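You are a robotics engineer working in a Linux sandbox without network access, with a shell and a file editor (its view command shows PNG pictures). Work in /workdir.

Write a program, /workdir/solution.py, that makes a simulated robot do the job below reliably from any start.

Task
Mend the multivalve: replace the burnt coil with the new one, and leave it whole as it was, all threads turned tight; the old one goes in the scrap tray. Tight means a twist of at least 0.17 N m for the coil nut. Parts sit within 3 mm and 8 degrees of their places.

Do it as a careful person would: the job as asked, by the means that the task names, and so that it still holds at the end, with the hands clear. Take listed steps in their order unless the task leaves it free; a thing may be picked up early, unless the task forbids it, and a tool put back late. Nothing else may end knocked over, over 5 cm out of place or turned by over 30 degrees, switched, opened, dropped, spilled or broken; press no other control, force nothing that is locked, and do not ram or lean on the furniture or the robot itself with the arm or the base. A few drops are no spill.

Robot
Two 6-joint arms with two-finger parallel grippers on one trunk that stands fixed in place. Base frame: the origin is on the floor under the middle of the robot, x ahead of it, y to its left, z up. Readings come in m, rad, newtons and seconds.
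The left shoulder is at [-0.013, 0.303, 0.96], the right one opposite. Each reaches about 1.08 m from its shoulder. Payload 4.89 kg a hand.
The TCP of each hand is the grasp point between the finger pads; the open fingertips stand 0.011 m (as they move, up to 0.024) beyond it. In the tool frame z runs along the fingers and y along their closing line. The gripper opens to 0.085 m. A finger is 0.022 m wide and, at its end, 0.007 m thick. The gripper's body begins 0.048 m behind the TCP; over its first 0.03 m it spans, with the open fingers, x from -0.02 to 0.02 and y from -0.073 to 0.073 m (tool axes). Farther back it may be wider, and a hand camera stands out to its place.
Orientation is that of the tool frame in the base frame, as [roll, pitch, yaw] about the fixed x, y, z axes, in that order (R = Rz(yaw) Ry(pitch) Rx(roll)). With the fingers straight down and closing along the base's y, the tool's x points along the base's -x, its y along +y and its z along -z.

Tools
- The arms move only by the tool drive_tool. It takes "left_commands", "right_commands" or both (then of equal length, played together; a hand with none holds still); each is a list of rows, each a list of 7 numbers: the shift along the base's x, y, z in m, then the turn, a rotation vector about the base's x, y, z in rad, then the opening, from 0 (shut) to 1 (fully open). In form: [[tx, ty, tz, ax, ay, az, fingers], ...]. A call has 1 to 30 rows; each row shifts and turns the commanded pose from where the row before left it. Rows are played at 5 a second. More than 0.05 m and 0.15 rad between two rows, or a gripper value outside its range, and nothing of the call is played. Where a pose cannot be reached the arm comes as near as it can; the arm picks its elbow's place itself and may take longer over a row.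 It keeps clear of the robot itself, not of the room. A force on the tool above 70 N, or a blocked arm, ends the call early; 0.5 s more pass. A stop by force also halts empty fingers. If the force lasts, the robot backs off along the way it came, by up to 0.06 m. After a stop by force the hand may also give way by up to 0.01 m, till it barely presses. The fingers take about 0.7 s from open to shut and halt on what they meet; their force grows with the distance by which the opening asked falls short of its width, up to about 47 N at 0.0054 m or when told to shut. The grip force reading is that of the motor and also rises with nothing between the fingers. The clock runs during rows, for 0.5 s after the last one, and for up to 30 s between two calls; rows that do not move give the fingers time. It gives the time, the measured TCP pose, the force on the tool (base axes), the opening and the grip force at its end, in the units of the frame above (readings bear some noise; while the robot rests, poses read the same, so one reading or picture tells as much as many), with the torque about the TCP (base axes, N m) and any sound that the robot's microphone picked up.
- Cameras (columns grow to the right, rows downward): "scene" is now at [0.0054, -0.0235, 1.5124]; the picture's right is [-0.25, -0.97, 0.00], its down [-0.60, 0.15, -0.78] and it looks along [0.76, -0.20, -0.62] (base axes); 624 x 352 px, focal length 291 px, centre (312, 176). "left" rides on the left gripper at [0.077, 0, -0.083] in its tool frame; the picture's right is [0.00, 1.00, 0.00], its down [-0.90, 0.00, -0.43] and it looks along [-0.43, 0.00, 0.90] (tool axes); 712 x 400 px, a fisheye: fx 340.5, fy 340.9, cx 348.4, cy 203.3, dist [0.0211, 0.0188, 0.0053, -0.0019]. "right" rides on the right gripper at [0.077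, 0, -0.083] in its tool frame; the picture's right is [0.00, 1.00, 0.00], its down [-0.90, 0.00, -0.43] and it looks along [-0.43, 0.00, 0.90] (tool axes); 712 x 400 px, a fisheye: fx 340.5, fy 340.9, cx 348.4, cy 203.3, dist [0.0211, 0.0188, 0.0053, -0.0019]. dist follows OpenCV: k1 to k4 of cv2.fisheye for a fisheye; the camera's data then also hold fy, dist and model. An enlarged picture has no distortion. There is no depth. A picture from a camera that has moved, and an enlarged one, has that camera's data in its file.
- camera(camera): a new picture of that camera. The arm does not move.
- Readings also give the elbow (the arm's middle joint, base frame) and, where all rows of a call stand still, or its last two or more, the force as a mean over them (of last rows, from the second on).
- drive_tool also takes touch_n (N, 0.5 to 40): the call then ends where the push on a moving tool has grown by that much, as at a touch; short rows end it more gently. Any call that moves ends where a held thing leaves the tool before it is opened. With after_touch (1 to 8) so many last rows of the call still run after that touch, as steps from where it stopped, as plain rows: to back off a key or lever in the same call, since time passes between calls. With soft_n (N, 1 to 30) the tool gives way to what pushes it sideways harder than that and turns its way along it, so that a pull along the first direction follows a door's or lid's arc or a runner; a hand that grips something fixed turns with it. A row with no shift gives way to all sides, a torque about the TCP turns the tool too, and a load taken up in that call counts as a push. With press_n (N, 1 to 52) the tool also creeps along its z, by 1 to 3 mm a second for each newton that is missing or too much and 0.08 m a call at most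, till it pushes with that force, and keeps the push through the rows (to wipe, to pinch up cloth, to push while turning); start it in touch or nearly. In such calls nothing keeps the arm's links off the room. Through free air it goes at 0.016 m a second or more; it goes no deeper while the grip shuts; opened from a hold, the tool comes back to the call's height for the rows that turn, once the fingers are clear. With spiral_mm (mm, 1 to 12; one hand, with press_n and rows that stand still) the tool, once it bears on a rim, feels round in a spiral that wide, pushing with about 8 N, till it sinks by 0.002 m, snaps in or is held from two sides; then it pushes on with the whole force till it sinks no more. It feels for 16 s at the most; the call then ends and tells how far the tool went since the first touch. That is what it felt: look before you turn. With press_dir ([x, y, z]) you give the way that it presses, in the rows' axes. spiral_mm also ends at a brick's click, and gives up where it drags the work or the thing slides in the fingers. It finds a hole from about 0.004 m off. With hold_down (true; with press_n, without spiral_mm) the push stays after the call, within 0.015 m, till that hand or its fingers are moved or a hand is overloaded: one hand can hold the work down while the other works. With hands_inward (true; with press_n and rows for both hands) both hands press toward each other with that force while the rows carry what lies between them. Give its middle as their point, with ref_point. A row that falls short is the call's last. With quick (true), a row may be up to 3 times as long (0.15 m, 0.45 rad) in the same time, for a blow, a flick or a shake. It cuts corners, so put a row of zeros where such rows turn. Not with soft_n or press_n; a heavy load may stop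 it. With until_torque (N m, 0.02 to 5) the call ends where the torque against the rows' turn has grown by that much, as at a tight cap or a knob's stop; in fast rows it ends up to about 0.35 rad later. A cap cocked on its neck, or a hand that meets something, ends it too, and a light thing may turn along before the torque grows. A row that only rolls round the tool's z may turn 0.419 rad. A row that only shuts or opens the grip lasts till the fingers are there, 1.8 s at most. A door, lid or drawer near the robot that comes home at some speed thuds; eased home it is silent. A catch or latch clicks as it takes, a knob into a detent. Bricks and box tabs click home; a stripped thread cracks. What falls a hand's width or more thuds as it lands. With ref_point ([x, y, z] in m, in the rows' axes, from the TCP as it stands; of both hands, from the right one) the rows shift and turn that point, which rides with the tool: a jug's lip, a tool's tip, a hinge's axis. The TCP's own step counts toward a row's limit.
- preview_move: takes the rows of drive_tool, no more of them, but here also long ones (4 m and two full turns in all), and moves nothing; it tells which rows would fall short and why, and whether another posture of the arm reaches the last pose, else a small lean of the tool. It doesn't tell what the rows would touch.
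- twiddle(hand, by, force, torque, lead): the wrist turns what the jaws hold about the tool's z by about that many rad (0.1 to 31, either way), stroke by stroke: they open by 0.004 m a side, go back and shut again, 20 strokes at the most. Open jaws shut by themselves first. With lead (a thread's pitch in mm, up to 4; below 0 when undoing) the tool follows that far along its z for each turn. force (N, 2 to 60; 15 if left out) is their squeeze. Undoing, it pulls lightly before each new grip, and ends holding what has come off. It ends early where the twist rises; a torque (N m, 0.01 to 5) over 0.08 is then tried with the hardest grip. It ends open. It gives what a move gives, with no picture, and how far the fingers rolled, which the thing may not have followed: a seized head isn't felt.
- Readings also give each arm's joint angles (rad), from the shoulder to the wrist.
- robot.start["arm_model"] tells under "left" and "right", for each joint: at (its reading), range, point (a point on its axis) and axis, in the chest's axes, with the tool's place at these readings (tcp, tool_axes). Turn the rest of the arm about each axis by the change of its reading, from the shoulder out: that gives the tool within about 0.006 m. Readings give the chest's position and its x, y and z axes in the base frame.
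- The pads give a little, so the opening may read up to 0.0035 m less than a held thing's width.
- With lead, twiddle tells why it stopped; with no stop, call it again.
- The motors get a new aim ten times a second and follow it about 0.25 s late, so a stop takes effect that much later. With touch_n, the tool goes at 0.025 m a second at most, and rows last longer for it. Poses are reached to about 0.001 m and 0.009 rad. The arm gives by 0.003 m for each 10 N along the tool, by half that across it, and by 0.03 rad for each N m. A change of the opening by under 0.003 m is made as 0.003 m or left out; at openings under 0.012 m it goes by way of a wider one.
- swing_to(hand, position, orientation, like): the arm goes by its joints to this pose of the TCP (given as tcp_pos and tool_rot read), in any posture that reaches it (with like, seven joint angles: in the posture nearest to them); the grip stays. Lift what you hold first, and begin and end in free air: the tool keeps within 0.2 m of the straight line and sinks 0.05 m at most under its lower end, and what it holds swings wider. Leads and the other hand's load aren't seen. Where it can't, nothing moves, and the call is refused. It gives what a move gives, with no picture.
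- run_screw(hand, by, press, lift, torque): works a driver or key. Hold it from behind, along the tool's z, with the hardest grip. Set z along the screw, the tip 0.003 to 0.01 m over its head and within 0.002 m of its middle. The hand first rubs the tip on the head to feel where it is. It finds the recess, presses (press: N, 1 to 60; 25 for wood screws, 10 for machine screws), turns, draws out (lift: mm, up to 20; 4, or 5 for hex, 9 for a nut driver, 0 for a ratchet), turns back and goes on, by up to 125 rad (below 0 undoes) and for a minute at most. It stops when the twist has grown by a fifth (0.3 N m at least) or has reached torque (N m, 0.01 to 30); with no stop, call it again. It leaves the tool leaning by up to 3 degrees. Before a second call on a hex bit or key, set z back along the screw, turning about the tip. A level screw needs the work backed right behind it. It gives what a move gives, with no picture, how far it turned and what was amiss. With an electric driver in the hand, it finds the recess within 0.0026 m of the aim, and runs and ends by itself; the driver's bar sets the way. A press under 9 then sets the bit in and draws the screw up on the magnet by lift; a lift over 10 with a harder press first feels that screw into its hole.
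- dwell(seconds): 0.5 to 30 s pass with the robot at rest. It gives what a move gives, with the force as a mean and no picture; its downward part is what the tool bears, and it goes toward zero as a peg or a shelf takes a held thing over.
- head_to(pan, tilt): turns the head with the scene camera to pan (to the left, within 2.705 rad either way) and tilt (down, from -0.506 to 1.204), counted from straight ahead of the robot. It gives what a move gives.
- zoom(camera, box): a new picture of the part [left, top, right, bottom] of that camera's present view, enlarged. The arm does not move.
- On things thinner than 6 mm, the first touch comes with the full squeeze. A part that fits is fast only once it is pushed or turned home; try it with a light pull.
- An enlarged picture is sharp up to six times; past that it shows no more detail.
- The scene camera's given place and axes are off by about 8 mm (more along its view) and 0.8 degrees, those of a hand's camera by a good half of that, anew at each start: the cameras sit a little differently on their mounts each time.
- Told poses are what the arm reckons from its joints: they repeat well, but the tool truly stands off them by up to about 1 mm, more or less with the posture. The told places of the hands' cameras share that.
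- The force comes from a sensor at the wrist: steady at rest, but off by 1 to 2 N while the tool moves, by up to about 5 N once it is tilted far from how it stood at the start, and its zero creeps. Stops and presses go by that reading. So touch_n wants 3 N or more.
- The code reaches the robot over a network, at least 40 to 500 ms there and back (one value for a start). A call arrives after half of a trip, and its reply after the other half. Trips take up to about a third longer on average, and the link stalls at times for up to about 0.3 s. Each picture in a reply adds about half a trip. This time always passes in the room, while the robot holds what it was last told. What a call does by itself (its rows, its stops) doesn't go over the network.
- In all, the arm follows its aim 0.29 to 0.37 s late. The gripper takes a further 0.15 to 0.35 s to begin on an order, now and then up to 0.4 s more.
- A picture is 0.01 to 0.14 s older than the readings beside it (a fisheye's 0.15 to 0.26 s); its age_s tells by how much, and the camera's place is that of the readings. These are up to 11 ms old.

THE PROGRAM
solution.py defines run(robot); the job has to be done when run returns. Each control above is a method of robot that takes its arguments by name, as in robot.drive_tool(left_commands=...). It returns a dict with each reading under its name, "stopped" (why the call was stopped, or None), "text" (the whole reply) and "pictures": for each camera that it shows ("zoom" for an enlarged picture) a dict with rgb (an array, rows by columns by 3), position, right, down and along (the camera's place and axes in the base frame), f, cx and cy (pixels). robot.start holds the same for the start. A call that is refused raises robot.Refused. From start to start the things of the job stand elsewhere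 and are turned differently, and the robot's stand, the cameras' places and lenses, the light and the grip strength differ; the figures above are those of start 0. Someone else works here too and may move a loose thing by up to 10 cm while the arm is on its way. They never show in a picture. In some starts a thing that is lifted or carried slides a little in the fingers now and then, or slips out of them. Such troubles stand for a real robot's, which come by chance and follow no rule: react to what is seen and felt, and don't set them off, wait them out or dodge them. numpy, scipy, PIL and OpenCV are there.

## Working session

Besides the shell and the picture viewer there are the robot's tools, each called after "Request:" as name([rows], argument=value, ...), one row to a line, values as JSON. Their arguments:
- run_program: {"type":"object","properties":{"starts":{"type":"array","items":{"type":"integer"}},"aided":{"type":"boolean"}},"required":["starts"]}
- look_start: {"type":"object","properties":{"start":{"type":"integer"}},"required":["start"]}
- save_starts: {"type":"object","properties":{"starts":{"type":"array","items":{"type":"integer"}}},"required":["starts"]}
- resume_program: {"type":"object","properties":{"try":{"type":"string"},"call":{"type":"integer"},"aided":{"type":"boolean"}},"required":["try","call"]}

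Start 0 reads:
time: 0.0
left_tcp_pos: [0.4745, 0.0056, 1.1732]
left_tool_rot: [-3.141, 0.0, -3.141]
left_contact_force: [-0.5, 0.1, 0.0]
left_moment: [-0.02, -0.07, -0.01]
left_grip_width: 0.0852
left_grasp_force: 0.0
left_joint angles: [0.555, 0.19, 0.0, 1.285, 1.473, 1.571, 0.555]
left_elbow: [0.1239, 0.3719, 1.3771]
right_tcp_pos: [0.5272, -0.5203, 1.151]
right_tool_rot: [-3.141, 0.004, 3.138]
right_contact_force: [0.0, 0.0, 0.1]
right_moment: [0.0, -0.01, 0.0]
right_grip_width: 0.0852
right_grasp_force: 0.1
right_joint angles: [-0.496, -0.079, 0.0, 1.627, 1.55, 1.571, -0.494]
right_elbow: [0.0341, -0.398, 1.384]
chest position: [-0.0001, 0.0001, 0.96]
chest axes: [[1.0, -0.0001, 0.0], [0.0001, 1.0, 0.0], [0.0, 0.0, 1.0]]
head pan, tilt: [-0.251, 0.668]
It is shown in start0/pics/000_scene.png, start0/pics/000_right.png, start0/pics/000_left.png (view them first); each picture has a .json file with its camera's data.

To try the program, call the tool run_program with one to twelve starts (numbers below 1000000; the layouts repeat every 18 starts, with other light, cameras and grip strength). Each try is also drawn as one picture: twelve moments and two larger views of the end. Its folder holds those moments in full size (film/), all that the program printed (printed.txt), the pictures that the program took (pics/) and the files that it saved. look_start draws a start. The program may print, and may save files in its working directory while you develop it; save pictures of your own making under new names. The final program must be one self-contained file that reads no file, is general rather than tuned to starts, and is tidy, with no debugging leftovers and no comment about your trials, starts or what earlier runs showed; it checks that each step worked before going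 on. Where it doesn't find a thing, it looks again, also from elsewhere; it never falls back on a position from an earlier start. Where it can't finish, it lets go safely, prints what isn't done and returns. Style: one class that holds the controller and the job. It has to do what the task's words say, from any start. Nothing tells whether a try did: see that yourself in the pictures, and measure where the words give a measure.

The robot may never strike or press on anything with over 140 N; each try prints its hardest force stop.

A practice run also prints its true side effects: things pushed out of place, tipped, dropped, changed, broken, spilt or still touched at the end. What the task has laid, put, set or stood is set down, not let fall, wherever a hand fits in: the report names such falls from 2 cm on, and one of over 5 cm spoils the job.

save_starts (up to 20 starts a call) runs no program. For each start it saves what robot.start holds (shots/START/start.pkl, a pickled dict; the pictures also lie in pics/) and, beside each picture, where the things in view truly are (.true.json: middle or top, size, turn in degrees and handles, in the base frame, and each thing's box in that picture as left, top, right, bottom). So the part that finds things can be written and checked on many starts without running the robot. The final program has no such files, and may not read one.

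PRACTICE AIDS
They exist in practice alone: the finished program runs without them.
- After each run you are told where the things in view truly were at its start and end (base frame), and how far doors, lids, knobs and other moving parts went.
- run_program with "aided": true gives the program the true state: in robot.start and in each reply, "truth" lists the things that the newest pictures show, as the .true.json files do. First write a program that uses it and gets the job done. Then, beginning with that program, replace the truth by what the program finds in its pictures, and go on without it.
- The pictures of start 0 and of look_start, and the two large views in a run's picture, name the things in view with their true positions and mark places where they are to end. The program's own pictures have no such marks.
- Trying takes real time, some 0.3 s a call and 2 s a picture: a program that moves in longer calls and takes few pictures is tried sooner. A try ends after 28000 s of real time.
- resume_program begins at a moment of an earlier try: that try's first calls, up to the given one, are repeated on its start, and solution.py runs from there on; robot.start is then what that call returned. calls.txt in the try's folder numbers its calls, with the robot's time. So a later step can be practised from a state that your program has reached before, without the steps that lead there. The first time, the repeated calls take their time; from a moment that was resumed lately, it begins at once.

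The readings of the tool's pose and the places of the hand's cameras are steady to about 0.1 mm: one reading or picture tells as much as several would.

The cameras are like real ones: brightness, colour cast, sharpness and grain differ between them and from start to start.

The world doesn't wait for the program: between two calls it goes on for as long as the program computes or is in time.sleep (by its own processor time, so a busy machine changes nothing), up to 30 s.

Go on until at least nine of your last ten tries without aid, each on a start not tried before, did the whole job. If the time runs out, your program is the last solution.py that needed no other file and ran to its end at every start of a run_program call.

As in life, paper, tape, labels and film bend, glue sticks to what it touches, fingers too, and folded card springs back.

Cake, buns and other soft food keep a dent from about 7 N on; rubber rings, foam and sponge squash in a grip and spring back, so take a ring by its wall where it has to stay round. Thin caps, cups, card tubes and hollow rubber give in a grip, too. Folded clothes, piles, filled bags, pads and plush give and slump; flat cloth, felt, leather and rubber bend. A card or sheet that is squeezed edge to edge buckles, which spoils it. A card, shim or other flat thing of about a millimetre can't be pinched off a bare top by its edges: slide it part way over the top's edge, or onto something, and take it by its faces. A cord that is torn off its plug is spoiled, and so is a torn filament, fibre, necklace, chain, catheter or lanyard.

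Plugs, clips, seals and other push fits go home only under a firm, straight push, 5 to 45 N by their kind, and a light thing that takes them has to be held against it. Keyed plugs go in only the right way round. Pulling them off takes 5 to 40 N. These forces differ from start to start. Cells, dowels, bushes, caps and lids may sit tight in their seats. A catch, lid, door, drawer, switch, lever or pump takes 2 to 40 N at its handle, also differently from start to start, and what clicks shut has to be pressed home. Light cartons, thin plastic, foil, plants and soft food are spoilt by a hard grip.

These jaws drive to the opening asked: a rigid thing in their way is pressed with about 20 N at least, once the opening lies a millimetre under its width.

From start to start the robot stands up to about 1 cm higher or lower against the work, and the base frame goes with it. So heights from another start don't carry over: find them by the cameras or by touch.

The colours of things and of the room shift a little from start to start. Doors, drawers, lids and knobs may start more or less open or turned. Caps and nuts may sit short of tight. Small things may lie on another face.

```bash
cd /workdir; ls -laR . | head -50; cat start0/pics/*.json; nproc; free -g
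```

```text
.:
total 16
drwxr-xr-x  4 agent agent 4096 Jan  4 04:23 .
drwxr-xr-x 22 root  root  4096 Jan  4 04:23 ..
drwxr-xr-x  2 agent agent 4096 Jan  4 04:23 pics
drwxr-xr-x  3 agent agent 4096 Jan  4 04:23 start0

./pics:
total 8
drwxr-xr-x 2 agent agent 4096 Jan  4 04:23 .
drwxr-xr-x 4 agent agent 4096 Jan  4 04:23 ..

./start0:
total 12
drwxr-xr-x 3 agent agent 4096 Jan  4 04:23 .
drwxr-xr-x 4 agent agent 4096 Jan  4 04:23 ..
drwxr-xr-x 2 agent agent 4096 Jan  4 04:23 pics

./start0/pics:
total 1120
drwxr-xr-x 2 agent agent   4096 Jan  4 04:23 .
drwxr-xr-x 3 agent agent   4096 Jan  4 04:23 ..
-rw-r--r-- 1 agent agent    271 Jan  1  1970 000_left.json
-rw-r--r-- 1 agent agent 337566 Jan  1  1970 000_left.png
-rw-r--r-- 1 agent agent    273 Jan  1  1970 000_right.json
-rw-r--r-- 1 agent agent 419077 Jan  1  1970 000_right.png
-rw-r--r-- 1 agent agent    199 Jan  1  1970 000_scene.json
-rw-r--r-- 1 agent agent 362963 Jan  1  1970 000_scene.png
{"position": [0.398, 0.005, 1.2559], "right": [-0.0013, 1.0, -0.0008], "down": [0.9024, 0.0015, 0.4309], "along": [0.4309, -0.0001, -0.9024], "f": 340.5, "cx": 348.4, "cy": 203.3, "fy": 340.9, "dist": [0.0211, 0.0188, 0.0053, -0.0019], "model": "fisheye", "age_s": 0.197}{"position": [0.4507, -0.5196, 1.2329], "right": [0.0019, 1.0, -0.0008], "down": [0.9011, -0.0014, 0.4336], "along": [0.4336, -0.0016, -0.9011], "f": 340.5, "cx": 348.4, "cy": 203.3, "fy": 340.9, "dist": [0.0211, 0.0188, 0.0053, -0.0019], "model": "fisheye", "age_s": 0.22}{"position": [0.0054, -0.0235, 1.5124], "right": [-0.249, -0.9685, 0.0], "down": [-0.6002, 0.1543, -0.7848], "along": [0.7601, -0.1954, -0.6197], "f": 290.8, "cx": 312.0, "cy": 176.0, "age_s": 0.124}2
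               total        used        free      shared  buff/cache   available
Mem:               3           0           3           0           0           3
Swap:              0           0           0
```

View /workdir/start0/pics/000_scene.png

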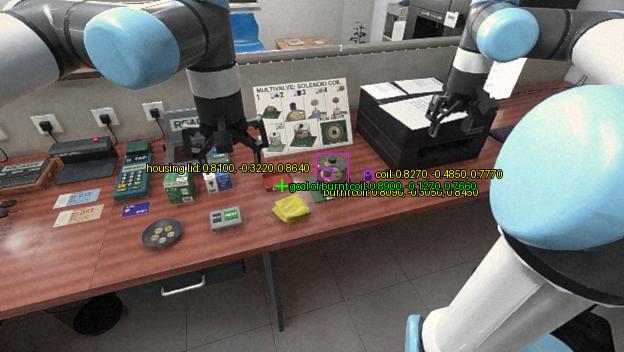

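View /workdir/start0/pics/000_right.png

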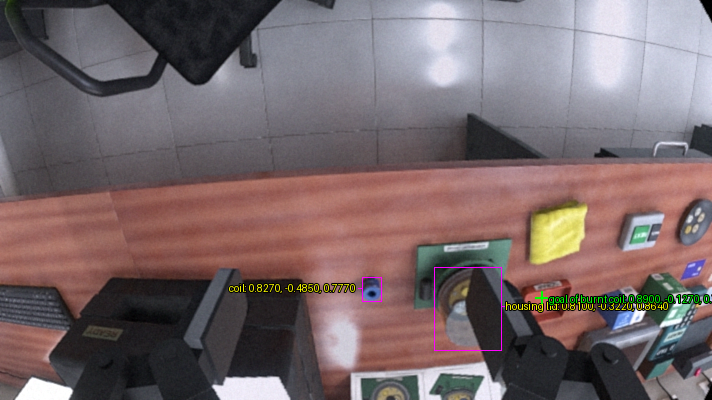

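View /workdir/start0/pics/000_left.png

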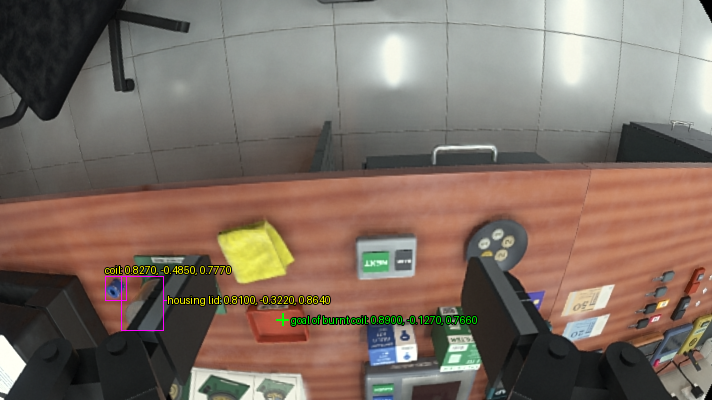

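Request:
save_starts(starts=[0,1,2,3,4,5,6,7,8,9,10,11,12,13,14,15,16,17])

```text
shots/0: start.pkl, pics/000_scene.true.json, pics/000_right.true.json, pics/000_left.true.json
shots/1: start.pkl, pics/000_scene.true.json, pics/000_right.true.json, pics/000_left.true.json
shots/2: start.pkl, pics/000_scene.true.json, pics/000_right.true.json, pics/000_left.true.json
shots/3: start.pkl, pics/000_scene.true.json, pics/000_right.true.json, pics/000_left.true.json
shots/4: start.pkl, pics/000_scene.true.json, pics/000_right.true.json, pics/000_left.true.json
shots/5: start.pkl, pics/000_scene.true.json, pics/000_right.true.json, pics/000_left.true.json
shots/6: start.pkl, pics/000_scene.true.json, pics/000_right.true.json, pics/000_left.true.json
shots/7: start.pkl, pics/000_scene.true.json, pics/000_right.true.json, pics/000_left.true.json
shots/8: start.pkl, pics/000_scene.true.json, pics/000_right.true.json, pics/000_left.true.json
shots/9: start.pkl, pics/000_scene.true.json, pics/000_right.true.json, pics/000_left.true.json
shots/10: start.pkl, pics/000_scene.true.json, pics/000_right.true.json, pics/000_left.true.json
shots/11: start.pkl, pics/000_scene.true.json, pics/000_right.true.json, pics/000_left.true.json
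shots/12: start.pkl, pics/000_scene.true.json, pics/000_right.true.json, pics/000_left.true.json
shots/13: start.pkl, pics/000_scene.true.json, pics/000_right.true.json, pics/000_left.true.json
shots/14: start.pkl, pics/000_scene.true.json, pics/000_right.true.json, pics/000_left.true.json
shots/15: start.pkl, pics/000_scene.true.json, pics/000_right.true.json, pics/000_left.true.json
shots/16: start.pkl, pics/000_scene.true.json, pics/000_right.true.json, pics/000_left.true.json
shots/17: start.pkl, pics/000_scene.true.json, pics/000_right.true.json, pics/000_left.true.json
```

```bash
cd /workdir; cat > solution.py <<'EOF'
import numpy as np
from PIL import Image
def run(robot):
    print(robot.start.keys())
    print(robot.start.get('text'))
    print(robot.start.get('truth'))
    print(robot.start.get('arm_model'))
    r = robot.zoom(camera='scene', box=[245,70,365,170])
    print(r['text'])
    print({k:v for k,v in r['pictures']['zoom'].items() if k!='rgb'}, r['pictures']['zoom']['rgb'].shape)
    r = robot.zoom(camera='scene', box=[290,140,390,210])
    r = robot.zoom(camera='right', box=[350,220,530,360])
EOF
```

```text
(no output)
```

Request:
run_program(starts=[0], aided=true)

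```text
start 0: the program ran to its end; ended at 0 s after 3 calls; force stops 0; side effects: none; picture: runs/002_start0/film.png
truly, at the start (base frame, m): coil middle [0.827, -0.485, 0.777], turned -51.0 degrees; housing lid middle [0.81, -0.322, 0.864], turned -87.0 degrees; burnt coil middle [0.809, -0.305, 0.845], turned -87.0 degrees; scrap top [0.89, -0.127, 0.766], turned -84.0 degrees
truly, at the end (base frame, m): coil middle [0.827, -0.485, 0.777], turned -51.0 degrees; coil nut middle [0.809, -0.305, 0.875], turned -87.0 degrees; housing lid middle [0.81, -0.322, 0.864], turned -87.0 degrees; burnt coil middle [0.809, -0.305, 0.845], turned -87.0 degrees; scrap top [0.89, -0.127, 0.766], turned -84.0 degrees
bow: [0.0341, -0.398, 1.384]
chest position: [-0.0001, 0.0001, 0.96]
chest axes: [[1.0, -0.0001, 0.0], [0.0001, 1.0, 0.0], [0.0, 0.0, 1.0]]
head pan, tilt: [-0.251, 0.668]
[{'name': 'coil', 'centre': [0.827, -0.485, 0.777], 'size': [0.032, 0.03, 0.03], 'yaw': -51.0, 'tilt': 0, 'foot_top_z': [0.762, 0.792]}, {'name': 'housing lid', 'centre': [0.81, -0.322, 0.864], 'size': [0.116, 0.116, 0.08], 'yaw': -87.0, 'tilt': 0, 'foot_top_z': [0.824, 0.904]}, {'name': 'burnt coil', 'centre': [0.809, -0.305, 0.845], 'size': [0.032, 0.03, 0.03], 'yaw': -87.0, 'tilt': 0, 'foot_top_z': [0.83, 0.86]}, {'name': 'scrap', 'top': [0.89, -0.127, 0.766], 'size': [0.104, 0.084], 'yaw': -84.0}]
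{'left': {'at': [0.55449, 0.18972, 0.00017, 1.28369, 1.47376, 1.5701, 0.55484], 'range': [[-2.96706, 2.96706], [-1.65806, 1.95477], [0.0, 0.0], [0.03491, 2.86234], [-1.15192, 4.76475], [-2.96706, 2.96706], [-3.05433, 3.05433]], 'point': [[0.06, 0.42, 0.0], [-0.0126, 0.3027, 0.0], [-0.0126, 0.3027, 0.0], [0.1245, 0.3719, 0.4174], [0.4562, 0.1665, 0.4555], [0.3893, 0.0585, 0.4555], [0.4743, 0.0058, 0.3555]], 'axis': [[0.0, 0.0, -1.0], [0.5265, 0.8502, 0.0], [0.0, 0.0, 0.0], [0.5265, 0.8502, 0.0], [-0.5265, -0.8502, 0.0], [0.8502, -0.5265, 0.0003], [0.0001, 0.0007, 1.0]], 'slides': [False, False, False, False, False, False, False], 'tcp': [0.4743, 0.0057, 0.2134], 'tool_axes': [[-1.0, -0.0004, 0.0001], [-0.0004, 1.0, -0.0007], [-0.0001, -0.0007, -1.0]]}, 'right': {'at': [-0.4962, -0.07924, 0.0, 1.6263, 1.54968, 1.5701, -0.4934], 'range': [[-2.96706, 2.96706], [-1.65806, 1.95477], [0.0, 0.0], [0.03491, 2.86234], [-1.15192, 4.76475], [-2.96706, 2.96706], [-3.05433, 3.05433]], 'point': [[0.06, -0.42, 0.0], [0.1257, -0.2986, 0.0], [0.1257, -0.2986, 0.0], [0.0337, -0.3978, 0.4237], [0.3783, -0.5844, 0.433], [0.4388, -0.4727, 0.433], [0.527, -0.5204, 0.3333]], 'axis': [[0.0, 0.0, 1.0], [0.4761, 0.8794, 0.0], [0.0, 0.0, 0.0], [0.4761, 0.8794, 0.0], [-0.4761, -0.8794, 0.0], [-0.8794, 0.4761, -0.0027], [0.0026, -0.0007, -1.0]], 'slides': [False, False, False, False, False, False, False], 'tcp': [0.5274, -0.5205, 0.1912], 'tool_axes': [[-1.0, 0.0029, -0.0027], [0.0029, 1.0, -0.0007], [0.0026, -0.0007, -1.0]]}}
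3.52 times; it has an f, cx and cy of its own
{'position': array([ 0.0054, -0.0235,  1.5124]), 'right': array([-0.2489, -0.9685,  0.    ]), 'down': array([-0.6002,  0.1543, -0.7848]), 'along': array([ 0.7601, -0.1954, -0.6197]), 'f': 1023.6, 'cx': 336.6, 'cy': 373.1, 'age_s': 0.117} (352, 624, 3)
```

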